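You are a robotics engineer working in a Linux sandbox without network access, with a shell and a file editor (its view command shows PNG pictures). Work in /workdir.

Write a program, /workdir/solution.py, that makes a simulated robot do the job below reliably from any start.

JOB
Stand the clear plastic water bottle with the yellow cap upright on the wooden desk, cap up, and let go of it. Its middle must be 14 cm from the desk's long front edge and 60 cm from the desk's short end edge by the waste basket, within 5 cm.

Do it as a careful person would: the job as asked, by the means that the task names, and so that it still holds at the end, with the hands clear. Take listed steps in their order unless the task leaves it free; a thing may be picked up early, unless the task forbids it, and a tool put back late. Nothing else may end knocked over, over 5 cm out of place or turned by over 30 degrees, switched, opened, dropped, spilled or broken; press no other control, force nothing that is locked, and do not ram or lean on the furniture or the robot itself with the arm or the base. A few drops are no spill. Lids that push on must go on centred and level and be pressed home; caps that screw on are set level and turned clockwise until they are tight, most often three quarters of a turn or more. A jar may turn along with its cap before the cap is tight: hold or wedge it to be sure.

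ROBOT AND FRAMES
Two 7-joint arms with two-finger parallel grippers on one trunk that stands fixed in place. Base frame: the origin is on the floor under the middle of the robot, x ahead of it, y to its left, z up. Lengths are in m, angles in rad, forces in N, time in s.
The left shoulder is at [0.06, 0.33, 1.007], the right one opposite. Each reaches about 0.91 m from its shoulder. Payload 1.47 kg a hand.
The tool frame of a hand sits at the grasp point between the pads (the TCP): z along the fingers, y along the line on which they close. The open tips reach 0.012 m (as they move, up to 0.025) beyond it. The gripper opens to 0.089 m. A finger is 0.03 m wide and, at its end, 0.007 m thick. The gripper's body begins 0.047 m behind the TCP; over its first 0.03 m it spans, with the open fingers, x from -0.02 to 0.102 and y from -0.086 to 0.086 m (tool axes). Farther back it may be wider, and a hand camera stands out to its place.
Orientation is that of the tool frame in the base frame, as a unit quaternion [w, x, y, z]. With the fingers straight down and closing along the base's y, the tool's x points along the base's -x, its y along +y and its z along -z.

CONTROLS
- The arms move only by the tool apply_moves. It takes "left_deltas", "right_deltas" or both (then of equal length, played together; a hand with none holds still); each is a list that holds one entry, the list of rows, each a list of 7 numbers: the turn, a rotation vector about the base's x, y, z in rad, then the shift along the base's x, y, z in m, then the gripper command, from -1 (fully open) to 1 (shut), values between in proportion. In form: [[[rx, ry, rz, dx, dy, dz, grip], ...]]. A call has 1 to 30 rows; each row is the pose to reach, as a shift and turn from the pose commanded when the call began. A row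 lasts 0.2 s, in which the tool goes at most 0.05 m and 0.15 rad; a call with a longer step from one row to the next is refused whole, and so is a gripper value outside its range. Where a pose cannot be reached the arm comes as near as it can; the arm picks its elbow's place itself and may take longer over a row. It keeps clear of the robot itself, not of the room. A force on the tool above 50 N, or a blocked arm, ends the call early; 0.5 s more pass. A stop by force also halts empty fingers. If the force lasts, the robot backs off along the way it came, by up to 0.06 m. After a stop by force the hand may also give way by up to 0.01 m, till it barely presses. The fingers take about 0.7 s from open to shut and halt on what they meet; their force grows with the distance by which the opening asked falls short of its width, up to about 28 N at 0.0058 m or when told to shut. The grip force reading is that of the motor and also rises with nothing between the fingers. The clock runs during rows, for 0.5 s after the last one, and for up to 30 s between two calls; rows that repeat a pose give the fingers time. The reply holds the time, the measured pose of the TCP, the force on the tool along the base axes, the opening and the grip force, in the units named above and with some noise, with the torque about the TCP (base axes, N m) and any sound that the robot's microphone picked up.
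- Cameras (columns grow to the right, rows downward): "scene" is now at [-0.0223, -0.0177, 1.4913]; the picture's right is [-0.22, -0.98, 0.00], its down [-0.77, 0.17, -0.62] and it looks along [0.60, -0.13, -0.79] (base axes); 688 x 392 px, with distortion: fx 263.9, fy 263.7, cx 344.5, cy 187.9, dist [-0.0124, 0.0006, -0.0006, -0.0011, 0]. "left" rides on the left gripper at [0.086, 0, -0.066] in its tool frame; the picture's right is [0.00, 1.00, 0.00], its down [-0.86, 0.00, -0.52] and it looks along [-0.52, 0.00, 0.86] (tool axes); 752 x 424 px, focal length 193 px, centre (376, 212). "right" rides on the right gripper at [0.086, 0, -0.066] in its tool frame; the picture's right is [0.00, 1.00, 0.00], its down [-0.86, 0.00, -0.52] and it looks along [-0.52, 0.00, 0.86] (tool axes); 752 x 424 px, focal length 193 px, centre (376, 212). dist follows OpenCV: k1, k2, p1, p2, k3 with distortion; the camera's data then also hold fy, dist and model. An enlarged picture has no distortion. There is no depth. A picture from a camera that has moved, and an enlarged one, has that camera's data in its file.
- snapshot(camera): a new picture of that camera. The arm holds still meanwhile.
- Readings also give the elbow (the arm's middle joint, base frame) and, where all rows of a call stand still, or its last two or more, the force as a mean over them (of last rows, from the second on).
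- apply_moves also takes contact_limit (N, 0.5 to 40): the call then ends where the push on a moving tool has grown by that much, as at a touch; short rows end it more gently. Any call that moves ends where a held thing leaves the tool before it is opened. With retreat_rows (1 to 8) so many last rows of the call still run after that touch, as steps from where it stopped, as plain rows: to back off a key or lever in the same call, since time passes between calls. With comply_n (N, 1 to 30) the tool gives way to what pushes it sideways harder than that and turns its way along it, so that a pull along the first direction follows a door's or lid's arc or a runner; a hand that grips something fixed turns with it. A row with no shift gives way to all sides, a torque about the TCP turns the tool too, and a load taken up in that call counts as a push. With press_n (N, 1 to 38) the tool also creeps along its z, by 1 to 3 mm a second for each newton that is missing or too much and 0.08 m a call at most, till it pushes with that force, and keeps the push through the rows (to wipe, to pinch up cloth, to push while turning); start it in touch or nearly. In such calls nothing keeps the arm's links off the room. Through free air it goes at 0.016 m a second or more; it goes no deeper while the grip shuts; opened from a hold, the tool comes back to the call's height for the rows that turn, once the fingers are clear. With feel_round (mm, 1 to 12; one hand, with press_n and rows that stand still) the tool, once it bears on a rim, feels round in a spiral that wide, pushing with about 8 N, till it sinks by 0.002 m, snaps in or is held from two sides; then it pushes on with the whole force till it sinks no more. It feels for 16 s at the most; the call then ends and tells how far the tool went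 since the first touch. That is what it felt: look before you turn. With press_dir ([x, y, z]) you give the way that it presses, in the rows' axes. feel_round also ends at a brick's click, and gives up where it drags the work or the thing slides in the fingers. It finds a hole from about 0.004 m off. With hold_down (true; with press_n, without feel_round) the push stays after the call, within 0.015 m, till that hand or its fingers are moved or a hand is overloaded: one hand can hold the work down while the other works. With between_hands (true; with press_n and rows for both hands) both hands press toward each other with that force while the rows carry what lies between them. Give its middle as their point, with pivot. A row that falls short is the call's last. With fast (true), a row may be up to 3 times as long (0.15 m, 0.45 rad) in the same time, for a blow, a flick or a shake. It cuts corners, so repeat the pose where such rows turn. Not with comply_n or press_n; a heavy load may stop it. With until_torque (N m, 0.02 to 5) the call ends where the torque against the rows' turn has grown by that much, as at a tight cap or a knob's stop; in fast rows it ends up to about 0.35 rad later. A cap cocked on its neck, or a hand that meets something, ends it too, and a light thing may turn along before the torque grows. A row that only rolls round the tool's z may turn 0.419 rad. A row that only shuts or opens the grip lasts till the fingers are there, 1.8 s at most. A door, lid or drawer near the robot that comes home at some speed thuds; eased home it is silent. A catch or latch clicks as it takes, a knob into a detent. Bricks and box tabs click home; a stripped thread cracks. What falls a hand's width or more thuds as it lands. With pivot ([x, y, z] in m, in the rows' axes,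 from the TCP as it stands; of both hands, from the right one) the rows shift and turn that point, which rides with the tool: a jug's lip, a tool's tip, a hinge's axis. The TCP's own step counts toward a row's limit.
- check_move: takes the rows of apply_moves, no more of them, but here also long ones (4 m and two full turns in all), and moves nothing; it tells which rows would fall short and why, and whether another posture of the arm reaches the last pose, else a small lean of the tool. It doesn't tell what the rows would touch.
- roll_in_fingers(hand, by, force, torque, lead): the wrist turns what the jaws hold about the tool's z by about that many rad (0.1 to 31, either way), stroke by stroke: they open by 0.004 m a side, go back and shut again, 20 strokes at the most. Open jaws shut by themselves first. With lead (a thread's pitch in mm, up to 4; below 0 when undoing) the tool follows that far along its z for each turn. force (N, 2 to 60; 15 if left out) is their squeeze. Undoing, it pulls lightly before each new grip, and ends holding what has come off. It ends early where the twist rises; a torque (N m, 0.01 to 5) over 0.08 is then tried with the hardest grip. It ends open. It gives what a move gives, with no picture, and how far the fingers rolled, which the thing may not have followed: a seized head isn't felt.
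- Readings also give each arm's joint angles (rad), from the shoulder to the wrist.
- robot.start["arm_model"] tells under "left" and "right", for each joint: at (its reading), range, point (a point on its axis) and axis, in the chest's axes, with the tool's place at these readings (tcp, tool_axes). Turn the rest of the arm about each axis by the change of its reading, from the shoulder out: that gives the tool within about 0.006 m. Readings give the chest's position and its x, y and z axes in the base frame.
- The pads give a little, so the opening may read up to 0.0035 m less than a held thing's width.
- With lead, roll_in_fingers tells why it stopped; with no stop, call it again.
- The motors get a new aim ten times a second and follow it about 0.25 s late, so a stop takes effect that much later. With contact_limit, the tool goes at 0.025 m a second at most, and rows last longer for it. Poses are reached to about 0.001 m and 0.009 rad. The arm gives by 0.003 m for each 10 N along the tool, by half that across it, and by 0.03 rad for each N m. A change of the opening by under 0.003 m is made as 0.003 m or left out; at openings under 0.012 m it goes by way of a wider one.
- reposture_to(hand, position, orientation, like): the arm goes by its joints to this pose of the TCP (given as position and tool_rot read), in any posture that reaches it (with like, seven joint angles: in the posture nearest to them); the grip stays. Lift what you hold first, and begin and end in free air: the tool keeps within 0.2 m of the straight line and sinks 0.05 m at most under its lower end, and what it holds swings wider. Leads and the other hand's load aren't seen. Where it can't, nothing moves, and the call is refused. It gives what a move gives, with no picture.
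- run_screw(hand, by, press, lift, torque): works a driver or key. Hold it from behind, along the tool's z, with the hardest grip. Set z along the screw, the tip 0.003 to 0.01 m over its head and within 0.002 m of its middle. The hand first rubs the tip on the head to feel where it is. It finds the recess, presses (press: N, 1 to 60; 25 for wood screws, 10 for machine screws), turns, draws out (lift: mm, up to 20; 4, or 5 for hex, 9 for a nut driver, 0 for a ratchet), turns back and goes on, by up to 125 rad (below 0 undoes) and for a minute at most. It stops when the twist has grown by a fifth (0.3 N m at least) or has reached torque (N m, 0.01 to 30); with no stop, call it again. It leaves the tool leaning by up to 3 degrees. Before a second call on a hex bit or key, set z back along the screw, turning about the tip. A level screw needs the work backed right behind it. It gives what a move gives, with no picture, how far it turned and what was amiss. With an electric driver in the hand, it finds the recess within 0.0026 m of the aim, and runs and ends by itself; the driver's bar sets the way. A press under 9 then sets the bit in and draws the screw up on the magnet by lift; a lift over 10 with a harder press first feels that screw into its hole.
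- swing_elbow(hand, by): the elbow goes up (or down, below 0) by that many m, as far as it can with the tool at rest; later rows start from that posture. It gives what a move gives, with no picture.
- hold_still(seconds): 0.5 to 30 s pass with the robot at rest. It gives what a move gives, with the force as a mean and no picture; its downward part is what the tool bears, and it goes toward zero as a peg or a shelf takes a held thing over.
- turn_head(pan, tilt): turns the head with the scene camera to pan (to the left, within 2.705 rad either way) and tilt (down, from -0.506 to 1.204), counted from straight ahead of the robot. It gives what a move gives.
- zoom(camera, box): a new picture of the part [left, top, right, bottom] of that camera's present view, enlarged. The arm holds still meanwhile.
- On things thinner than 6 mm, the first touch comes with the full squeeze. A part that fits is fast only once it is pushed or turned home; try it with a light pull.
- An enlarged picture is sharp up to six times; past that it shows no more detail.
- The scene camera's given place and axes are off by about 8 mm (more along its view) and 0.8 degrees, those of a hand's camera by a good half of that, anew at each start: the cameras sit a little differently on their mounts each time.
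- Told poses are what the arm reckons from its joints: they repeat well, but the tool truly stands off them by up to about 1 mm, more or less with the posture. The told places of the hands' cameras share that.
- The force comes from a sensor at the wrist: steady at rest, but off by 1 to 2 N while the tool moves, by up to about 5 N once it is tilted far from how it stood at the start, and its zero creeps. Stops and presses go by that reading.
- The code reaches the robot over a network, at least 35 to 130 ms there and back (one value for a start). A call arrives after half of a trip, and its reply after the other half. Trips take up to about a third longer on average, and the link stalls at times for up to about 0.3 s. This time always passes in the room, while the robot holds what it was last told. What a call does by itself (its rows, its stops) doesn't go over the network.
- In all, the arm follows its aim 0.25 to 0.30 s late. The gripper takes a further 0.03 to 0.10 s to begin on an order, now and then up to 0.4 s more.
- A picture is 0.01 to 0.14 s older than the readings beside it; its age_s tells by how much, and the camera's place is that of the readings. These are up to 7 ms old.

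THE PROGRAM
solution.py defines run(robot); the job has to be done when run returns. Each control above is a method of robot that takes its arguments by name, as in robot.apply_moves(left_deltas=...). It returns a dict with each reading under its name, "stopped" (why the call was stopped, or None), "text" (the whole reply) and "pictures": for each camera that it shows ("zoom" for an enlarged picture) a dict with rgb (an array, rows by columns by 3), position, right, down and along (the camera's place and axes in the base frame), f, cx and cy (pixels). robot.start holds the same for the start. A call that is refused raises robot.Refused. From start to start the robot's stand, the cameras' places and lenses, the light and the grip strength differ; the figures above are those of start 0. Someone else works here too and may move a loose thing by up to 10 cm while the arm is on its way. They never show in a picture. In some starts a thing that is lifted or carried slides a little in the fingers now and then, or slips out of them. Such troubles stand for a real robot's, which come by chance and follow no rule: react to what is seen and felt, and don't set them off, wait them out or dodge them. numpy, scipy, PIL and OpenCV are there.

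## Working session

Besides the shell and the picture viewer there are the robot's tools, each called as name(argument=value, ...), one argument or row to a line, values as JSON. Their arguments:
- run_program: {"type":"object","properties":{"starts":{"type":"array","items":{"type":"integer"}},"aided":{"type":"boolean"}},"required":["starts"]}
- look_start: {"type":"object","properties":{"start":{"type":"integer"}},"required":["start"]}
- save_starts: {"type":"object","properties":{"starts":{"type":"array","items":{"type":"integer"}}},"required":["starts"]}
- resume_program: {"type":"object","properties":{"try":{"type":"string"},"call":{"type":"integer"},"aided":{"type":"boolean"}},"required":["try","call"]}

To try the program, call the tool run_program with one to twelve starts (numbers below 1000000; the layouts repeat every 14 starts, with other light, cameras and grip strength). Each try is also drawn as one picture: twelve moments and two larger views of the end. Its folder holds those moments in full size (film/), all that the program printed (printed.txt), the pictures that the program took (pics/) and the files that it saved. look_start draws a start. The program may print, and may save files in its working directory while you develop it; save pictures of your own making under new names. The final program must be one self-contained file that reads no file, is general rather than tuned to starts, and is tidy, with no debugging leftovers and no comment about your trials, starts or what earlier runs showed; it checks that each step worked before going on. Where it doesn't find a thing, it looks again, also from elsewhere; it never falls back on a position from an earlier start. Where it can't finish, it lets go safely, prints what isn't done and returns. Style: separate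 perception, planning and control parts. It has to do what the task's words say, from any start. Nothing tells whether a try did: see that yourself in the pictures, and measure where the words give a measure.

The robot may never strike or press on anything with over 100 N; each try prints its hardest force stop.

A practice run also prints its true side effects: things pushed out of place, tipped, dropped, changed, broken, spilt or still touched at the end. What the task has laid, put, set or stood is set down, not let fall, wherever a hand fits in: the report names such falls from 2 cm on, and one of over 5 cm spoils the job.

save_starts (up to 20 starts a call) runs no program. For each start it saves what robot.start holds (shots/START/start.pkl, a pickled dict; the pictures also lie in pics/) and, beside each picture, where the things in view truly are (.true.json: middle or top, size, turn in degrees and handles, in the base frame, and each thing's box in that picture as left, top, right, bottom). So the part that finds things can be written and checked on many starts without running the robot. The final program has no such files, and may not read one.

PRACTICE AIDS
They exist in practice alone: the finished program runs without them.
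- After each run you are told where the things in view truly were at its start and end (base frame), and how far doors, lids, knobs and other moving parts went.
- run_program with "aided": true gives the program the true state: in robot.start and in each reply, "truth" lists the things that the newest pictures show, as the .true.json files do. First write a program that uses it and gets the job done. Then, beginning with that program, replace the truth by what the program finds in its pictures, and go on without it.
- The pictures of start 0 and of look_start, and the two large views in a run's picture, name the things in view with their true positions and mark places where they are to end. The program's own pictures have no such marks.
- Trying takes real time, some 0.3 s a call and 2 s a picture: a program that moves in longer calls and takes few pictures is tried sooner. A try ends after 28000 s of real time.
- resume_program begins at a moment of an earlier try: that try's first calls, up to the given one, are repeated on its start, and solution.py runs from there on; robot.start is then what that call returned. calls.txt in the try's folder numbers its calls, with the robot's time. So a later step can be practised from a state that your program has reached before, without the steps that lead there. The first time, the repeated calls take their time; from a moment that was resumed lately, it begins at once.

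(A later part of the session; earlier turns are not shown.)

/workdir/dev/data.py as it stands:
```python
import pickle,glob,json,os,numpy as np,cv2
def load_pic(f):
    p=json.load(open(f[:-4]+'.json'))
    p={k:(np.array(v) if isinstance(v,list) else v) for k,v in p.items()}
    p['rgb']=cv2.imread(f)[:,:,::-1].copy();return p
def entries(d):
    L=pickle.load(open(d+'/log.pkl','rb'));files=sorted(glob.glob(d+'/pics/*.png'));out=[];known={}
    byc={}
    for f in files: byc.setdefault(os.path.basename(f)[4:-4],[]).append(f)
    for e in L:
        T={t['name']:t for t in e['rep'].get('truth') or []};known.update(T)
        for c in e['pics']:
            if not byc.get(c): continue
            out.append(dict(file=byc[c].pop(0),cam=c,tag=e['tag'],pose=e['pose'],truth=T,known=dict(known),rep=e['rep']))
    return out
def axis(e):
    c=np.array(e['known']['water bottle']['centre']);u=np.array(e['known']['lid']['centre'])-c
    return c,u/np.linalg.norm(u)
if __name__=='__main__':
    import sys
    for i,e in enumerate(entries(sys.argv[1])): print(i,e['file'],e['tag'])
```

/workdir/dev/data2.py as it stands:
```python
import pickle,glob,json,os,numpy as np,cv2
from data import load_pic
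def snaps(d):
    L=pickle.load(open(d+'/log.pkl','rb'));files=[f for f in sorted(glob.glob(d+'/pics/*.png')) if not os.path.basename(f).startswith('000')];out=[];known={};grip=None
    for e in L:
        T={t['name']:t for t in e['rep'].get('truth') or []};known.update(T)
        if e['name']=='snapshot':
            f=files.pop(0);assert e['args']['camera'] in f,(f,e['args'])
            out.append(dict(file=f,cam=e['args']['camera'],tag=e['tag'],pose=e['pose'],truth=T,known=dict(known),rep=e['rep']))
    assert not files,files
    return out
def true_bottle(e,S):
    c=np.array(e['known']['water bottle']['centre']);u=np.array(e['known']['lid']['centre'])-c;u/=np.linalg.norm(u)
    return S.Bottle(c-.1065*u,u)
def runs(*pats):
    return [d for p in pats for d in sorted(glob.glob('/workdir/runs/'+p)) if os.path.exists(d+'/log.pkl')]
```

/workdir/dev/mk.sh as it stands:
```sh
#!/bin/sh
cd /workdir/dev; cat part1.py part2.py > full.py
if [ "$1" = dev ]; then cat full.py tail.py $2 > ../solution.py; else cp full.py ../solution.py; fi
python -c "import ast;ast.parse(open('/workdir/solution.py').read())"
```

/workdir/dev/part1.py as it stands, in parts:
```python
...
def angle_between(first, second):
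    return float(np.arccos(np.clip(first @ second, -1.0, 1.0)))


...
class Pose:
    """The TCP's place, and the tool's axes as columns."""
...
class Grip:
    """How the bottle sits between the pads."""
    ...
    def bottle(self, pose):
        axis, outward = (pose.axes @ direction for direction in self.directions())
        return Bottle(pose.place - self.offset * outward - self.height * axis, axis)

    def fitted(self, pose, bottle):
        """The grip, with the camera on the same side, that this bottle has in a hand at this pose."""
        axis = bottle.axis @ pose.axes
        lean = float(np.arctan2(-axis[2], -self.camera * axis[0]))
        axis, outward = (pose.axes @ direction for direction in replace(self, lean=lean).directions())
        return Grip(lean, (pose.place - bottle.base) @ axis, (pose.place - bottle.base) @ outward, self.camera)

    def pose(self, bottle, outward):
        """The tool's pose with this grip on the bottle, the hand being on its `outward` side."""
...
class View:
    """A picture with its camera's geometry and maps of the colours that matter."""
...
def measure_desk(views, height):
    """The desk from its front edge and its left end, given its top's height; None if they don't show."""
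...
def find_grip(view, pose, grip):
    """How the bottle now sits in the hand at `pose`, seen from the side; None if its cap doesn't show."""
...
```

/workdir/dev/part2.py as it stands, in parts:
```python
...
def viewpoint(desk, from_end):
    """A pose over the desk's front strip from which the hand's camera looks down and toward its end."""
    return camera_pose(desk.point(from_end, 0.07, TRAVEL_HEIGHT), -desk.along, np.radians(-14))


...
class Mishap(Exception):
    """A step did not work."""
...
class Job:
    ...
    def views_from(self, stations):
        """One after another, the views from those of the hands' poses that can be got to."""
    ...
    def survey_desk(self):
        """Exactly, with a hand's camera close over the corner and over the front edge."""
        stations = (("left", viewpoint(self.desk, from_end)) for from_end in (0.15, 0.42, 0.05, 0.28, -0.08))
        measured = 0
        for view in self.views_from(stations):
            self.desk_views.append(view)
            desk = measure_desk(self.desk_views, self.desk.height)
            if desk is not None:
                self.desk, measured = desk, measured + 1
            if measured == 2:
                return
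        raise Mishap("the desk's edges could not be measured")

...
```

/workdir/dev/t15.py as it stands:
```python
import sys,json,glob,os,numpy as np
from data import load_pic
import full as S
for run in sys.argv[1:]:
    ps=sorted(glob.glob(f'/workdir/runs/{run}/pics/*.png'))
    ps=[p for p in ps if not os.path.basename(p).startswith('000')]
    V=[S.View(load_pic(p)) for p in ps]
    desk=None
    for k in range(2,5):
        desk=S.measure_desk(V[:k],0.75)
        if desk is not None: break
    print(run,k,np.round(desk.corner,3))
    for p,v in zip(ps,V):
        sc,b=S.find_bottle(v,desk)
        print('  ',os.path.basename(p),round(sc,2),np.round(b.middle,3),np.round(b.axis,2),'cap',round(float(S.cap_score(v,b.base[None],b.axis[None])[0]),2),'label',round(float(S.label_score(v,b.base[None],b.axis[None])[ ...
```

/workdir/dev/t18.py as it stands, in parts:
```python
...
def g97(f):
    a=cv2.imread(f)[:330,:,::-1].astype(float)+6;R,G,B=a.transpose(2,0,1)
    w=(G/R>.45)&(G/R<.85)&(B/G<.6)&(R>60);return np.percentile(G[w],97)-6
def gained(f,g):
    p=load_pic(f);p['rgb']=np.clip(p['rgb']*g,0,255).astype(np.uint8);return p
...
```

View /workdir/pics/v.png

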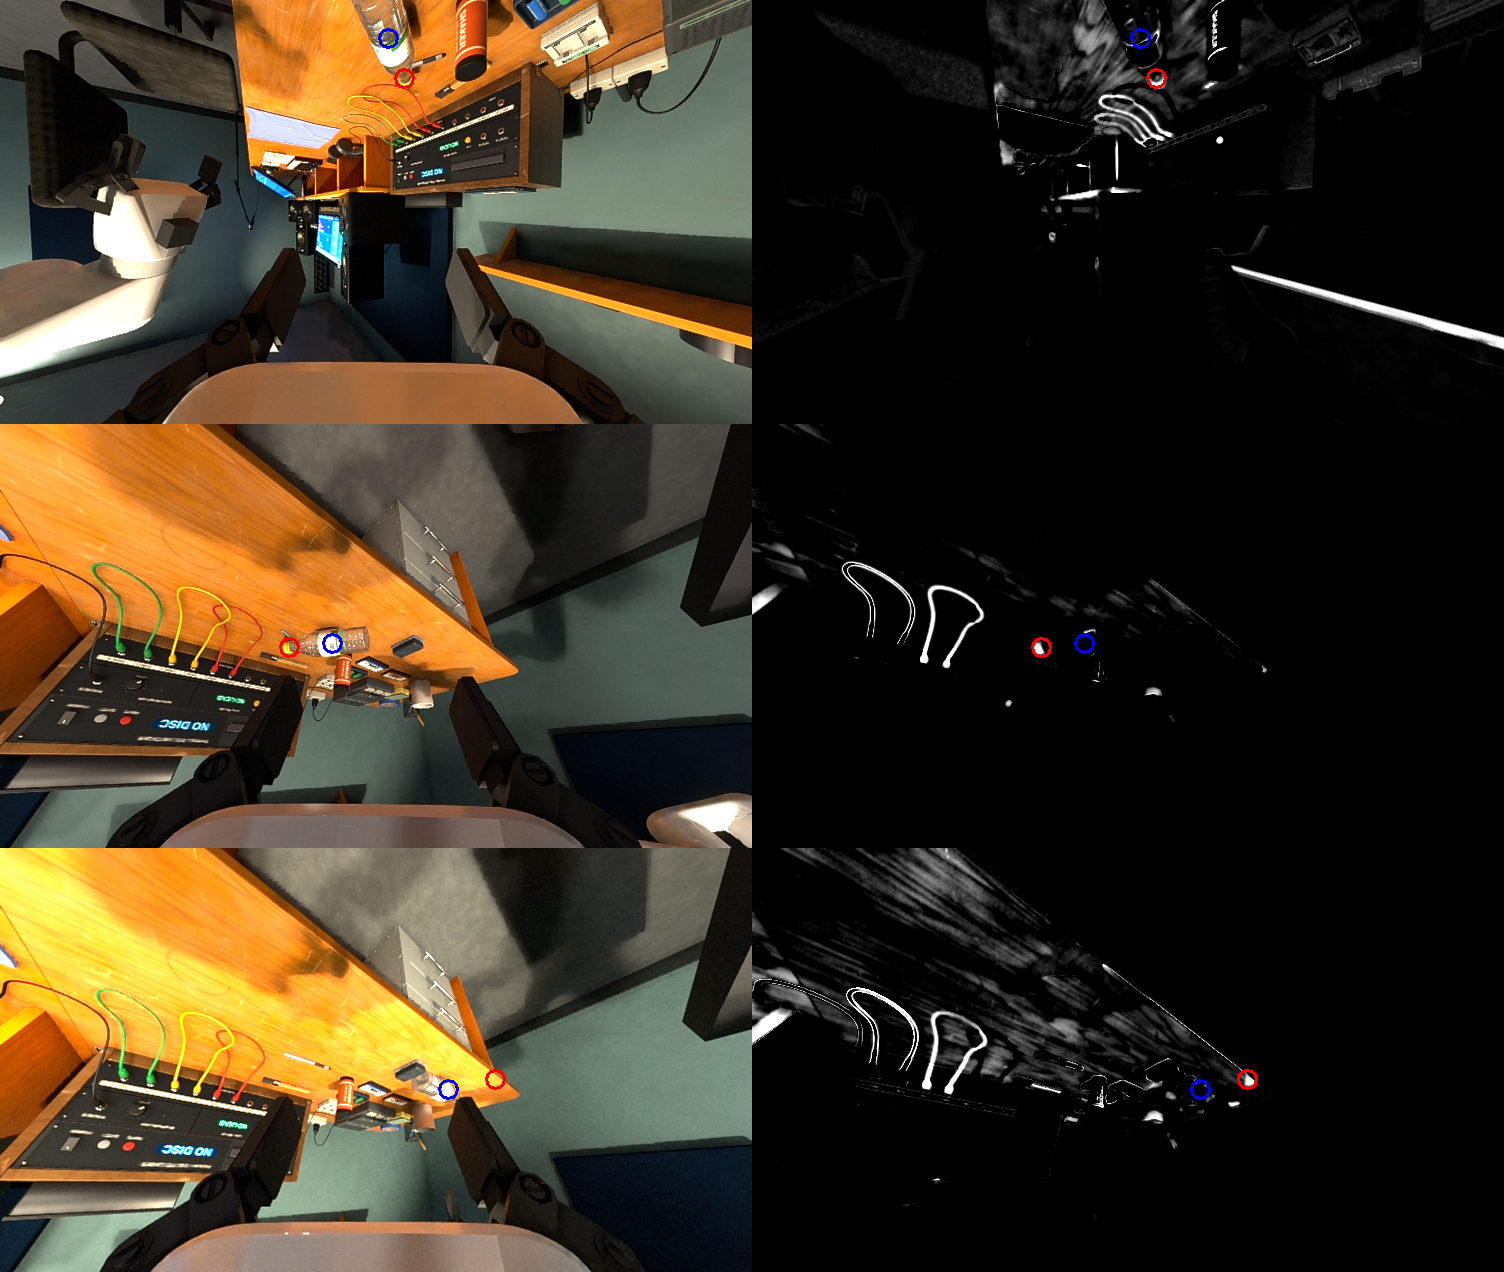

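```bash
cd /workdir/dev; sed -i "s/^    r=e\['rep'\];w,x,y,z=.*/    return S.Pose(*e['pose'][side])/" t20.py; time python t20.py
```

```text
plain | desk n23 nan0 max0.012 | start n23 nan0 max0.021 | tilt n55 nan15 max1.965 | hem [0.58 0.62 0.63] first [0.71 0.73 0.73] last [0.12 0.67 0.71]
bright | desk n23 nan0 max0.015 | start n23 nan0 max0.145 | tilt n55 nan13 max179.605 | hem [0.55 0.58 0.6 ] first [0.62 0.66 0.67] last [0.14 0.57 0.59]
dim | desk n23 nan0 max0.012 | start n23 nan0 max0.020 | tilt n55 nan15 max1.965 | hem [0.56 0.57 0.62] first [0.71 0.73 0.74] last [0.11 0.64 0.68]
warm | desk n23 nan0 max0.013 | start n23 nan0 max0.024 | tilt n55 nan15 max1.965 | hem [0.64 0.67 0.69] first [0.74 0.75 0.75] last [0.08 0.66 0.67]
cool | desk n23 nan0 max0.012 | start n23 nan0 max0.147 | tilt n55 nan13 max177.872 | hem [0.54 0.56 0.6 ] first [0.63 0.68 0.68] last [0.15 0.62 0.67]
green | desk n23 nan0 max0.013 | start n23 nan0 max0.021 | tilt n55 nan12 max178.205 | hem [0.59 0.59 0.65] first [0.56 0.69 0.69] last [0.12 0.66 0.71]
real	1m59.531s
user	3m33.542s
sys	0m13.067s
```

```bash
cd /workdir/dev; cat > t21.py <<'E'
from t18 import *
D=runs('012*','013*','014*')
for d in D:
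    E=snaps(d);s=[e for e in E if e['tag']=='survey_desk'];b=g97(s[0]['file']);top=np.array(E[-1]['known']['side desk front']['top']);S=N
    for c,g in(('bright',np.ones(3)*max(1,215/b)),('cool',np.array([.88,1,1.15]))):
        K=S.measure_desk([S.View(gained(f,g)) for f in glob.glob(d+'/pics/000_*.png')],.75)
        e=K.corner-top-[-.14,.58,0]
        if np.linalg.norm(e)>.04: print(d[-11:],c,g.round(2),e.round(3),K.inward.round(2))
    r=[]
    for e in E:
        if e['tag']=='watch' and e['cam']=='right' and 'lid' in e['truth']:
            P=S.Pose(*e['pose']['left']);T=true_bottle(e,S);cam=1 if (T.axis@P.axes)[0]<0 else -1
            G=S.find_grip(S.View(gained(e['file'],1)),P,S.Grip(0,.1,0,cam))
            r.append((cam,'st' if T.stands else 'lie',None if G is None else round(np.degrees(S.angle_between(G.bottle(P).axis,T.axis)),1)))
    if any(x[2] is None or x[0]<0 for x in r): print(d[-11:],r)
E
python t21.py
```

```text
012_start34 [(-1, 'lie', None), (-1, 'lie', None), (1, 'st', np.float64(0.4)), (1, 'st', np.float64(0.9))]
012_start35 bright [1.14 1.14 1.14] [-0.007  0.145  0.   ] [1. 0. 0.]
012_start35 cool [0.88 1.   1.15] [-0.014  0.146  0.   ] [1.   0.01 0.  ]
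012_start35 [(-1, 'lie', np.float64(11.7)), (-1, 'lie', np.float64(2.9)), (-1, 'lie', np.float64(8.2)), (-1, 'lie', np.float64(5.3)), (-1, 'lie', np.float64(8.3)), (-1, 'lie', np.float64(6.9)), (-1, 'lie', np.float64(0.8)), (-1, 'lie', np.float64(8.5)), (-1, 'lie', np.float64(7.9)), (-1, 'st', np.float64(0.4)), (-1, 'st', np.float64(0.9))]
012_start39 [(-1, 'lie', None), (-1, 'lie', None), (1, 'st', np.float64(0.9)), (1, 'st', np.float64(0.3))]
```

```bash
cd /workdir/dev; python - <<'E'
s=open('part2.py').read()
old=s[s.index('        """Exactly, with a hand\'s camera close over'):s.index('        raise Mishap("the desk\'s edges could not be measured")')]
new='''        """Exactly, from close over the corner and the front edge, until a further view changes nothing."""
        stations = (("left", viewpoint(self.desk, from_end)) for from_end in (0.15, 0.42, 0.05, 0.28, -0.08))
        for view in self.views_from(stations):
            self.desk_views.append(view)
            desk = measure_desk(self.desk_views, self.desk.height)
            if desk is not None:
                change, self.desk = np.linalg.norm(desk.corner - self.desk.corner), desk
                if change < 0.03 and len(self.desk_views) > 1:
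                    return
'''
open('part2.py','w').write(s.replace(old,new))
s=open('part1.py').read()
old='''        return Grip(lean, (pose.place - bottle.base) @ axis, (pose.place - bottle.base) @ outward, self.camera)
'''
new='''        from_base = pose.place - bottle.base
        return Grip(lean, from_base @ axis, from_base @ outward, self.camera)
'''
assert old in s
open('part1.py','w').write(s.replace(old,new))
E
./mk.sh; diff full_v1.py /workdir/solution.py
```

```text
167c167,168
<         return Grip(lean, (pose.place - bottle.base) @ axis, (pose.place - bottle.base) @ outward, self.camera)
---
>         from_base = pose.place - bottle.base
>         return Grip(lean, from_base @ axis, from_base @ outward, self.camera)
207c208,213
<         greenness -= np.log(green0 / red0)
---
> 
>         # Under a bright light red burns out first; it is then at least that of the wood round about.
>         burnt = ramp(red, 250.0, 258.0)
>         green_about = maximum_filter(cv2.medianBlur(self.rgb[..., 1], 31), 9)
>         red = np.maximum(red, burnt * green_about * red0 / green0)
>         greenness = np.log(green / red * red0 / green0)
211,213c217,221
<         self.wood = ramp(greenness, 0.32, 0.22) * ramp(blueness, 0.55, 0.4)
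<         self.yellow = (ramp(past_orange, 0.02, 0.15) * ramp(greenness, 0.65, 0.52)
<                        * ramp(blueness, 0.7, 0.5) * ramp(green / red0, 0.2, 0.4))
---
>         self.wood = np.maximum(ramp(greenness, 0.32, 0.22), burnt) * ramp(blueness, 0.55, 0.4)
>         yellow = (ramp(past_orange, 0.02, 0.15) * ramp(greenness, 0.65, 0.52)
>                   * ramp(blueness, 0.7, 0.5) * ramp(green / red0, 0.2, 0.4))
>         burnt_yellow = burnt * ramp(green - green_about, 35.0, 60.0) * ramp(green - blue, 35.0, 65.0)
>         self.yellow = np.maximum(yellow, burnt_yellow)
842c850
<         """Exactly, with a hand's camera close over the corner and over the front edge."""
---
>         """Exactly, from close over the corner and the front edge, until a further view changes nothing."""
844d851
<         measured = 0
849,851c856,858
<                 self.desk, measured = desk, measured + 1
<             if measured == 2:
<                 return
---
>                 change, self.desk = np.linalg.norm(desk.corner - self.desk.corner), desk
>                 if change < 0.03 and len(self.desk_views) > 1:
>                     return
```

run_program(
  starts=[105,35,112,113,114,115,116,117,118,119,120,121],
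  aided=false,
)

```text
start 105: the program ran to its end; ended at 68 s after 36 calls; force stops 0; side effects: none; picture: runs/016_start105/film.png
truly, at the start (base frame, m): water bottle middle [0.681, 0.106, 0.782], turned -180.0 degrees; side desk front top [0.69, -0.13, 0.75], turned -90.0 degrees; touch stylus middle [0.84, -0.251, 0.754], turned -85.0 degrees; screen cleaning pad middle [0.69, -0.027, 0.764], turned 0.0 degrees; percussion shaker middle [0.865, -0.115, 0.805], turned -90.0 degrees
truly, at the end (base frame, m): water bottle middle [0.692, -0.161, 0.856], turned 107.0 degrees; side desk front top [0.69, -0.13, 0.75], turned -90.0 degrees; lid middle [0.692, -0.161, 0.96], turned 107.0 degrees; screen cleaning pad middle [0.69, -0.027, 0.764], turned 0.0 degrees; percussion shaker middle [0.865, -0.115, 0.805], turned -90.0 degrees; cassette middle [0.855, -0.01, 0.755], turned -96.0 degrees; touch stylus middle [0.84, -0.251, 0.754], turned -85.0 degrees
truly, parts that move: tape rewind key slides from 0 (shut) to 4 (open) mm: -0 at the start, -0 to -0 on the way, -0 at the end; tape play key slides from 0 (shut) to 4 (open) mm: -0 at the start, -0 to -0 on the way, -0 at the end; tape stop key slides from 0 (shut) to 4 (open) mm: -0 at the start, -0 to -0 on the way, -0 at the end; cassette lid turns from 0 (shut) to 100 (open) degrees: -0 at the start, -0 to -0 on the way, -0 at the end; top grey drawer unit drawer slides from 0 (shut) to 455 (open) mm: 0 at the start, 0 to 0 on the way, 0 at the end
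Done: the bottle stands 0.144 m from the front edge and 0.596 m from the end.

start 35: the program ran to its end; ended at 81 s after 47 calls; force stops 0; side effects: none; picture: runs/016_start35/film.png
truly, at the start (base frame, m): water bottle middle [0.681, 0.106, 0.782], turned -180.0 degrees; side desk front top [0.69, -0.13, 0.75], turned -90.0 degrees; screen cleaning pad middle [0.69, -0.027, 0.764], turned 0.0 degrees
truly, at the end (base frame, m): water bottle middle [0.697, -0.145, 0.856], turned 138.0 degrees; side desk front top [0.69, -0.13, 0.75], turned -90.0 degrees; lid middle [0.697, -0.145, 0.96], turned 138.0 degrees; screen cleaning pad middle [0.69, -0.027, 0.764], turned 0.0 degrees; percussion shaker middle [0.865, -0.115, 0.805], turned -90.0 degrees; touch stylus middle [0.84, -0.251, 0.754], turned -85.0 degrees; cassette middle [0.855, -0.01, 0.755], turned -96.0 degrees
truly, parts that move: tape stop key slides from 0 (shut) to 4 (open) mm: -0 at the start, -0 to -0 on the way, -0 at the end; tape play key slides from 0 (shut) to 4 (open) mm: -0 at the start, -0 to -0 on the way, -0 at the end; tape rewind key slides from 0 (shut) to 4 (open) mm: -0 at the start, -0 to -0 on the way, -0 at the end; cassette lid turns from 0 (shut) to 100 (open) degrees: -0 at the start, -0 to -0 on the way, -0 at the end; top grey drawer unit drawer slides from 0 (shut) to 455 (open) mm: 0 at the start, 0 to 0 on the way, 0 at the end
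Looking for the bottle anew: stopped in row 7 (left hand): the held thing left the tool; the commanded pose is now the measured one
Done: the bottle stands 0.147 m from the front edge and 0.588 m from the end.

start 112: the program ran to its end; ended at 54 s after 29 calls; force stops 0; side effects: none; picture: runs/016_start112/film.png
truly, at the start (base frame, m): water bottle middle [0.631, 0.106, 0.782], turned -180.0 degrees; side desk front top [0.64, -0.13, 0.75], turned -90.0 degrees; lid middle [0.631, 0.209, 0.782], turned -180.0 degrees; screen cleaning pad middle [0.64, -0.027, 0.764], turned 0.0 degrees; touch stylus middle [0.79, -0.251, 0.754], turned -85.0 degrees; percussion shaker middle [0.815, -0.115, 0.805], turned -90.0 degrees; mug middle [0.825, 0.27, 0.797], turned 50.0 degrees
truly, at the end (base frame, m): water bottle middle [0.639, -0.14, 0.856], turned 106.0 degrees; side desk front top [0.64, -0.13, 0.75], turned -90.0 degrees; lid middle [0.639, -0.14, 0.96], turned 106.0 degrees; screen cleaning pad middle [0.64, -0.027, 0.764], turned 0.0 degrees; percussion shaker middle [0.815, -0.115, 0.805], turned -90.0 degrees; cassette middle [0.805, -0.01, 0.755], turned -96.0 degrees; touch stylus middle [0.79, -0.251, 0.754], turned -85.0 degrees
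truly, parts that move: tape stop key slides from 0 (shut) to 4 (open) mm: -0 at the start, -0 to -0 on the way, -0 at the end; tape play key slides from 0 (shut) to 4 (open) mm: -0 at the start, -0 to -0 on the way, -0 at the end; tape rewind key slides from 0 (shut) to 4 (open) mm: -0 at the start, -0 to -0 on the way, -0 at the end; cassette lid turns from 0 (shut) to 100 (open) degrees: -0 at the start, -0 to -0 on the way, -0 at the end; top grey drawer unit drawer slides from 0 (shut) to 455 (open) mm: 0 at the start, 0 to 0 on the way, 0 at the end
Done: the bottle stands 0.143 m from the front edge and 0.596 m from the end.

start 113: the program ran to its end; ended at 60 s after 30 calls; force stops 0; side effects: none; picture: runs/016_start113/film.png
truly, at the start (base frame, m): water bottle middle [0.681, 0.106, 0.782], turned -180.0 degrees; side desk front top [0.69, -0.13, 0.75], turned -90.0 degrees
truly, at the end (base frame, m): water bottle middle [0.688, -0.145, 0.856], turned 107.0 degrees; side desk front top [0.69, -0.13, 0.75], turned -90.0 degrees; lid middle [0.688, -0.145, 0.96], turned 107.0 degrees; screen cleaning pad middle [0.69, -0.027, 0.764], turned 0.0 degrees; percussion shaker middle [0.865, -0.115, 0.805], turned -90.0 degrees; cassette middle [0.855, -0.01, 0.755], turned -96.0 degrees; touch stylus middle [0.84, -0.251, 0.754], turned -85.0 degrees
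truly, parts that move: tape stop key slides from 0 (shut) to 4 (open) mm: -0 at the start, -0 to -0 on the way, -0 at the end; tape play key slides from 0 (shut) to 4 (open) mm: -0 at the start, -0 to -0 on the way, -0 at the end; tape rewind key slides from 0 (shut) to 4 (open) mm: -0 at the start, -0 to -0 on the way, -0 at the end; cassette lid turns from 0 (shut) to 100 (open) degrees: -0 at the start, -0 to -0 on the way, -0 at the end; top grey drawer unit drawer slides from 0 (shut) to 455 (open) mm: 0 at the start, 0 to 0 on the way, 0 at the end
Done: the bottle stands 0.148 m from the front edge and 0.592 m from the end.

start 114: the program ran to its end; ended at 52 s after 29 calls; force stops 0; side effects: none; picture: runs/016_start114/film.png
truly, at the start (base frame, m): water bottle middle [0.681, 0.156, 0.782], turned -180.0 degrees; side desk front top [0.69, -0.08, 0.75], turned -90.0 degrees; lid middle [0.681, 0.259, 0.782], turned -180.0 degrees; screen cleaning pad middle [0.69, 0.023, 0.764], turned 0.0 degrees
truly, at the end (base frame, m): water bottle middle [0.685, -0.093, 0.856], turned 111.0 degrees; side desk front top [0.69, -0.08, 0.75], turned -90.0 degrees; lid middle [0.685, -0.093, 0.96], turned 111.0 degrees; screen cleaning pad middle [0.69, 0.023, 0.764], turned 0.0 degrees; percussion shaker middle [0.865, -0.065, 0.805], turned -90.0 degrees; cassette middle [0.855, 0.04, 0.755], turned -96.0 degrees; touch stylus middle [0.84, -0.201, 0.754], turned -85.0 degrees
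truly, parts that move: tape stop key slides from 0 (shut) to 4 (open) mm: -0 at the start, -0 to -0 on the way, -0 at the end; tape play key slides from 0 (shut) to 4 (open) mm: -0 at the start, -0 to -0 on the way, -0 at the end; tape rewind key slides from 0 (shut) to 4 (open) mm: -0 at the start, -0 to -0 on the way, -0 at the end; cassette lid turns from 0 (shut) to 100 (open) degrees: -0 at the start, -0 to -0 on the way, -0 at the end; top grey drawer unit drawer slides from 0 (shut) to 455 (open) mm: 0 at the start, 0 to 0 on the way, 0 at the end
Done: the bottle stands 0.150 m from the front edge and 0.590 m from the end.

start 115: the program ran to its end; ended at 55 s after 29 calls; force stops 0; side effects: none; picture: runs/016_start115/film.png
truly, at the start (base frame, m): water bottle middle [0.631, 0.106, 0.782], turned -180.0 degrees; side desk front top [0.64, -0.13, 0.75], turned -90.0 degrees; screen cleaning pad middle [0.64, -0.027, 0.764], turned 0.0 degrees; touch stylus middle [0.79, -0.251, 0.754], turned -85.0 degrees; percussion shaker middle [0.815, -0.115, 0.805], turned -90.0 degrees; lid middle [0.631, 0.209, 0.782], turned -180.0 degrees; cassette middle [0.805, -0.01, 0.755], turned -96.0 degrees; red patch lead middle [0.888, -0.387, 0.769]; yellow patch lead middle [0.88, -0.464, 0.769]; rechargeable battery middle [0.9, -0.061, 0.761], turned 0.0 degrees
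truly, at the end (base frame, m): water bottle middle [0.639, -0.136, 0.856], turned 106.0 degrees; side desk front top [0.64, -0.13, 0.75], turned -90.0 degrees; lid middle [0.639, -0.136, 0.96], turned 106.0 degrees; screen cleaning pad middle [0.64, -0.027, 0.764], turned 0.0 degrees; percussion shaker middle [0.815, -0.115, 0.805], turned -90.0 degrees; cassette middle [0.805, -0.01, 0.755], turned -96.0 degrees; touch stylus middle [0.79, -0.251, 0.754], turned -85.0 degrees
truly, parts that move: tape stop key slides from 0 (shut) to 4 (open) mm: -0 at the start, -0 to -0 on the way, -0 at the end; tape play key slides from 0 (shut) to 4 (open) mm: -0 at the start, -0 to -0 on the way, -0 at the end; tape rewind key slides from 0 (shut) to 4 (open) mm: -0 at the start, -0 to -0 on the way, -0 at the end; cassette lid turns from 0 (shut) to 100 (open) degrees: -0 at the start, -0 to -0 on the way, -0 at the end; top grey drawer unit drawer slides from 0 (shut) to 455 (open) mm: 0 at the start, 0 to 0 on the way, 0 at the end
Done: the bottle stands 0.143 m from the front edge and 0.593 m from the end.

start 116: the program ran to its end; ended at 52 s after 29 calls; force stops 0; side effects: none; picture: runs/016_start116/film.png
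truly, at the start (base frame, m): water bottle middle [0.681, 0.106, 0.782], turned -180.0 degrees; side desk front top [0.69, -0.13, 0.75], turned -90.0 degrees; lid middle [0.681, 0.209, 0.782], turned -180.0 degrees; screen cleaning pad middle [0.69, -0.027, 0.764], turned 0.0 degrees
truly, at the end (base frame, m): water bottle middle [0.69, -0.141, 0.856], turned 108.0 degrees; side desk front top [0.69, -0.13, 0.75], turned -90.0 degrees; lid middle [0.69, -0.141, 0.96], turned 108.0 degrees; screen cleaning pad middle [0.69, -0.027, 0.764], turned 0.0 degrees; percussion shaker middle [0.865, -0.115, 0.805], turned -90.0 degrees; cassette middle [0.855, -0.01, 0.755], turned -96.0 degrees; touch stylus middle [0.84, -0.251, 0.754], turned -85.0 degrees
truly, parts that move: tape stop key slides from 0 (shut) to 4 (open) mm: -0 at the start, -0 to -0 on the way, -0 at the end; tape play key slides from 0 (shut) to 4 (open) mm: -0 at the start, -0 to -0 on the way, -0 at the end; tape rewind key slides from 0 (shut) to 4 (open) mm: -0 at the start, -0 to -0 on the way, -0 at the end; cassette lid turns from 0 (shut) to 100 (open) degrees: -0 at the start, -0 to -0 on the way, -0 at the end; top grey drawer unit drawer slides from 0 (shut) to 455 (open) mm: 0 at the start, 0 to 0 on the way, 0 at the end
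Done: the bottle stands 0.144 m from the front edge and 0.596 m from the end.

start 117: the program ran to its end; ended at 54 s after 29 calls; force stops 0; side effects: none; picture: runs/016_start117/film.png
truly, at the start (base frame, m): water bottle middle [0.681, 0.156, 0.782], turned -180.0 degrees; side desk front top [0.69, -0.08, 0.75], turned -90.0 degrees; lid middle [0.681, 0.259, 0.782], turned -180.0 degrees; touch stylus middle [0.84, -0.201, 0.754], turned -85.0 degrees; screen cleaning pad middle [0.69, 0.023, 0.764], turned 0.0 degrees; percussion shaker middle [0.865, -0.065, 0.805], turned -90.0 degrees; red patch lead middle [0.938, -0.337, 0.769]; yellow patch lead middle [0.93, -0.414, 0.769]; cassette middle [0.855, 0.04, 0.755], turned -96.0 degrees
truly, at the end (base frame, m): water bottle middle [0.69, -0.096, 0.856], turned 111.0 degrees; side desk front top [0.69, -0.08, 0.75], turned -90.0 degrees; lid middle [0.69, -0.096, 0.96], turned 111.0 degrees; screen cleaning pad middle [0.69, 0.023, 0.764], turned 0.0 degrees; percussion shaker middle [0.865, -0.065, 0.805], turned -90.0 degrees; cassette middle [0.855, 0.04, 0.755], turned -96.0 degrees; touch stylus middle [0.84, -0.201, 0.754], turned -85.0 degrees
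truly, parts that move: tape stop key slides from 0 (shut) to 4 (open) mm: -0 at the start, -0 to -0 on the way, -0 at the end; tape play key slides from 0 (shut) to 4 (open) mm: -0 at the start, -0 to -0 on the way, -0 at the end; tape rewind key slides from 0 (shut) to 4 (open) mm: -0 at the start, -0 to -0 on the way, -0 at the end; cassette lid turns from 0 (shut) to 100 (open) degrees: -0 at the start, -0 to -0 on the way, -0 at the end; top grey drawer unit drawer slides from 0 (shut) to 455 (open) mm: 0 at the start, 0 to 0 on the way, 0 at the end
Done: the bottle stands 0.139 m from the front edge and 0.596 m from the end.

start 118: the program ran to its end; ended at 50 s after 29 calls; force stops 0; side effects: none; picture: runs/016_start118/film.png
truly, at the start (base frame, m): water bottle middle [0.631, 0.106, 0.782], turned -180.0 degrees; side desk front top [0.64, -0.13, 0.75], turned -90.0 degrees; lid middle [0.631, 0.209, 0.782], turned -180.0 degrees; screen cleaning pad middle [0.64, -0.027, 0.764], turned 0.0 degrees
truly, at the end (base frame, m): water bottle middle [0.648, -0.148, 0.856], turned 106.0 degrees; side desk front top [0.64, -0.13, 0.75], turned -90.0 degrees; lid middle [0.648, -0.148, 0.96], turned 106.0 degrees; screen cleaning pad middle [0.64, -0.027, 0.764], turned 0.0 degrees; percussion shaker middle [0.815, -0.115, 0.805], turned -90.0 degrees; cassette middle [0.805, -0.01, 0.755], turned -96.0 degrees; touch stylus middle [0.79, -0.251, 0.754], turned -85.0 degrees
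truly, parts that move: tape stop key slides from 0 (shut) to 4 (open) mm: -0 at the start, -0 to -0 on the way, -0 at the end; tape play key slides from 0 (shut) to 4 (open) mm: -0 at the start, -0 to -0 on the way, -0 at the end; tape rewind key slides from 0 (shut) to 4 (open) mm: -0 at the start, -0 to -0 on the way, -0 at the end; cassette lid turns from 0 (shut) to 100 (open) degrees: -0 at the start, -0 to -0 on the way, -0 at the end; top grey drawer unit drawer slides from 0 (shut) to 455 (open) mm: 0 at the start, 0 to 0 on the way, 0 at the end
Done: the bottle stands 0.142 m from the front edge and 0.597 m from the end.

start 119: the program ran to its end; ended at 100 s after 65 calls; force stops 0; side effects: none; picture: runs/016_start119/film.png
truly, at the start (base frame, m): water bottle middle [0.681, 0.106, 0.782], turned -180.0 degrees; side desk front top [0.69, -0.13, 0.75], turned -90.0 degrees; lid middle [0.681, 0.209, 0.782], turned -180.0 degrees; screen cleaning pad middle [0.69, -0.027, 0.764], turned 0.0 degrees
truly, at the end (base frame, m): water bottle middle [0.695, -0.151, 0.856], turned 92.0 degrees; side desk front top [0.69, -0.13, 0.75], turned -90.0 degrees; lid middle [0.695, -0.151, 0.96], turned 92.0 degrees; screen cleaning pad middle [0.69, -0.027, 0.764], turned 0.0 degrees; percussion shaker middle [0.865, -0.115, 0.805], turned -90.0 degrees; cassette middle [0.855, -0.01, 0.755], turned -96.0 degrees; touch stylus middle [0.84, -0.251, 0.754], turned -85.0 degrees
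truly, parts that move: tape stop key slides from 0 (shut) to 4 (open) mm: -0 at the start, -0 to -0 on the way, -0 at the end; tape play key slides from 0 (shut) to 4 (open) mm: -0 at the start, -0 to -0 on the way, -0 at the end; tape rewind key slides from 0 (shut) to 4 (open) mm: -0 at the start, -0 to -0 on the way, -0 at the end; cassette lid turns from 0 (shut) to 100 (open) degrees: -0 at the start, -0 to -0 on the way, -0 at the end; top grey drawer unit drawer slides from 0 (shut) to 455 (open) mm: 0 at the start, 0 to 0 on the way, 0 at the end
Looking for the bottle anew: stopped in row 5 (left hand): the held thing left the tool; the commanded pose is now the measured one
Looking for the bottle anew: stopped in row 8 (left hand): the held thing left the tool; the commanded pose is now the measured one
Done: the bottle stands 0.134 m from the front edge and 0.604 m from the end.

start 120: the program ran to its end; ended at 81 s after 46 calls; force stops 0; side effects: none; picture: runs/016_start120/film.png
truly, at the start (base frame, m): water bottle middle [0.681, 0.156, 0.782], turned -180.0 degrees; side desk front top [0.69, -0.08, 0.75], turned -90.0 degrees; lid middle [0.681, 0.259, 0.782], turned -180.0 degrees; screen cleaning pad middle [0.69, 0.023, 0.764], turned 0.0 degrees
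truly, at the end (base frame, m): water bottle middle [0.693, -0.105, 0.856], turned -10.0 degrees; side desk front top [0.69, -0.08, 0.75], turned -90.0 degrees; lid middle [0.693, -0.105, 0.96], turned -10.0 degrees; screen cleaning pad middle [0.69, 0.023, 0.764], turned 0.0 degrees; percussion shaker middle [0.865, -0.065, 0.805], turned -90.0 degrees; cassette middle [0.855, 0.04, 0.755], turned -96.0 degrees; touch stylus middle [0.84, -0.201, 0.754], turned -85.0 degrees
truly, parts that move: tape stop key slides from 0 (shut) to 4 (open) mm: -0 at the start, -0 to -0 on the way, -0 at the end; tape play key slides from 0 (shut) to 4 (open) mm: -0 at the start, -0 to -0 on the way, -0 at the end; tape rewind key slides from 0 (shut) to 4 (open) mm: -0 at the start, -0 to -0 on the way, -0 at the end; cassette lid turns from 0 (shut) to 100 (open) degrees: -0 at the start, -0 to -0 on the way, -0 at the end; top grey drawer unit drawer slides from 0 (shut) to 455 (open) mm: 0 at the start, 0 to 0 on the way, 0 at the end
Looking for the bottle anew: stopped in row 6 (left hand): the held thing left the tool; the commanded pose is now the measured one
Done: the bottle stands 0.143 m from the front edge and 0.595 m from the end.

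start 121: the program ran to its end; ended at 57 s after 29 calls; force stops 0; side effects: none; picture: runs/016_start121/film.png
truly, at the start (base frame, m): water bottle middle [0.631, 0.106, 0.782], turned -180.0 degrees; side desk front top [0.64, -0.13, 0.75], turned -90.0 degrees; lid middle [0.631, 0.209, 0.782], turned -180.0 degrees; mug middle [0.825, 0.27, 0.797], turned 50.0 degrees; cassette middle [0.82, 0.12, 0.755], turned -86.0 degrees; screen cleaning pad middle [0.64, -0.027, 0.764], turned 0.0 degrees; tape rewind key middle [0.922, 0.164, 0.795], slid to -0.0 (shut 0.0, open 0.004); tape play key middle [0.922, 0.12, 0.795], slid to -0.0 (shut 0.0, open 0.004); cassette middle [0.805, -0.01, 0.755], turned -96.0 degrees; pencil middle [0.953, 0.384, 0.826], turned -168.0 degrees; tape stop key middle [0.922, 0.076, 0.795], slid to -0.0 (shut 0.0, open 0.004); sponge middle [0.96, 0.27, 0.766]; pen middle [0.977, 0.378, 0.812], turned -3.0 degrees; pen pot middle [0.97, 0.38, 0.799], turned -90.0 degrees
truly, at the end (base frame, m): water bottle middle [0.644, -0.157, 0.856], turned 105.0 degrees; side desk front top [0.64, -0.13, 0.75], turned -90.0 degrees; lid middle [0.644, -0.157, 0.96], turned 105.0 degrees; screen cleaning pad middle [0.64, -0.027, 0.764], turned 0.0 degrees; percussion shaker middle [0.815, -0.115, 0.805], turned -90.0 degrees; cassette middle [0.805, -0.01, 0.755], turned -96.0 degrees; touch stylus middle [0.79, -0.251, 0.754], turned -85.0 degrees
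truly, parts that move: tape rewind key slides from 0 (shut) to 4 (open) mm: -0 at the start, -0 to -0 on the way, -0 at the end; tape play key slides from 0 (shut) to 4 (open) mm: -0 at the start, -0 to -0 on the way, -0 at the end; tape stop key slides from 0 (shut) to 4 (open) mm: -0 at the start, -0 to -0 on the way, -0 at the end; cassette lid turns from 0 (shut) to 100 (open) degrees: -0 at the start, -0 to -0 on the way, -0 at the end; top grey drawer unit drawer slides from 0 (shut) to 455 (open) mm: 0 at the start, 0 to 0 on the way, 0 at the end
Done: the bottle stands 0.145 m from the front edge and 0.593 m from the end.
```

```bash
cd /workdir/dev; cut -c1-60 ../runs/016_start105/calls.txt | tr '\n' ';'; echo; python t15.py 016_start105; python - <<'E'
import glob,numpy as np,full as S
from data import load_pic
d='/workdir/runs/016_start105/pics/'
K=S.measure_desk([S.View(load_pic(f)) for f in sorted(glob.glob(d+'000*.png'))],.75);print(K)
fs=[f for f in sorted(glob.glob(d+'*left.png'))[1:5]]
for k in range(1,5): print(fs[k-1][-12:],load_pic(fs[k-1])['position'],S.measure_desk([S.View(load_pic(f)) for f in fs[:k]],.75))
E
```

```text
1 6.7 s reposture_to;2 12.4 s reposture_to;3 12.5 s snapshot;4 14.1 s reposture_to;5 14.2 s snapshot;6 16.4 s reposture_to;7 17.8 s reposture_to;8 17.9 s snapshot;9 18.1 s snapshot;10 19.2 s snapshot;11 21.5 s reposture_to;12 21.7 s snapshot;13 24.4 s reposture_to;14 24.5 s snapshot;15 27.4 s reposture_to;16 27.6 s check_move;17 29.0 s apply_moves;18 29.2 s snapshot;19 31.9 s apply_moves;20 32.0 s snapshot;21 37.2 s apply_moves;22 40.8 s apply_moves;23 41.7 s apply_moves;24 41.8 s snapshot;25 43.5 s apply_moves;26 43.6 s check_move;27 48.9 s apply_moves;28 54.3 s apply_moves;29 54.5 s snapshot;30 55.9 s apply_moves;31 59.1 s apply_moves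;32 59.2 s snapshot;33 61.8 s apply_moves;34 65.9 s apply_moves;35 66.0 s snapshot;36 67.5 s snapshot;
016_start105 2 [0.549 0.445 0.75 ]
   005_left.png 0.29 [0.884 0.232 0.796] [-0.97 -0.26  0.  ] cap 0.15 label 0.4
   007_left.png 0.81 [0.678 0.098 0.783] [-0.  1.  0.] cap 0.85 label 0.79
   011_left.png 0.2 [0.848 0.248 0.788] [0.93 0.38 0.  ] cap 0.23 label 0.18
   012_left.png 0.25 [0.877 0.238 0.8  ] [-0.92 -0.38  0.  ] cap 0.11 label 0.38
   013_right.png 0.41 [0.681 0.112 0.778] [-0.  1.  0.] cap 0.14 label 0.66
   015_right.png 0.37 [0.681 0.111 0.781] [-0.01  1.    0.  ] cap 0.09 label 0.7
   018_left.png 0.7 [0.676 0.092 0.787] [0.01 1.   0.  ] cap 0.68 label 0.7
   022_left.png 0.81 [0.676 0.099 0.785] [0.01 1.   0.  ] cap 0.82 label 0.8
   025_left.png 0.68 [0.675 0.098 0.784] [-0.01  1.    0.  ] cap 0.49 label 0.79
   030_left.png 0.0 [0.453 0.501 0.858] [0. 0. 1.] cap 0.0 label 0.0
   038_right.png 0.27 [ 1.205 -0.567  0.775] [-0.64  0.77  0.  ] cap 0.2 label 0.3
   041_right.png 0.27 [ 1.101 -0.52   0.768] [-0.95  0.3   0.  ] cap 0.21 label 0.29
   045_left.png 0.42 [ 1.143 -0.588  0.781] [-0.11  0.99  0.  ] cap 0.29 label 0.5
   046_right.png 0.74 [ 0.693 -0.153  0.855] [0. 0. 1.] cap 0.92 label 0.67
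Desk(corner=array([0.53783939, 0.59371608, 0.75      ]), inward=array([0.99996192, 0.00872654, 0.        ]))
005_left.png [0.6097 0.3753 1.1347] None
007_left.png [0.6127 0.105  1.1345] Desk(corner=array([0.549, 0.445, 0.75 ]), inward=array([1., 0., 0.]))
011_left.png [0.6189 0.3269 1.1349] Desk(corner=array([0.549, 0.443, 0.75 ]), inward=array([1., 0., 0.]))
012_left.png [0.6193 0.3271 1.1341] Desk(corner=array([0.549, 0.443, 0.75 ]), inward=array([1., 0., 0.]))
```

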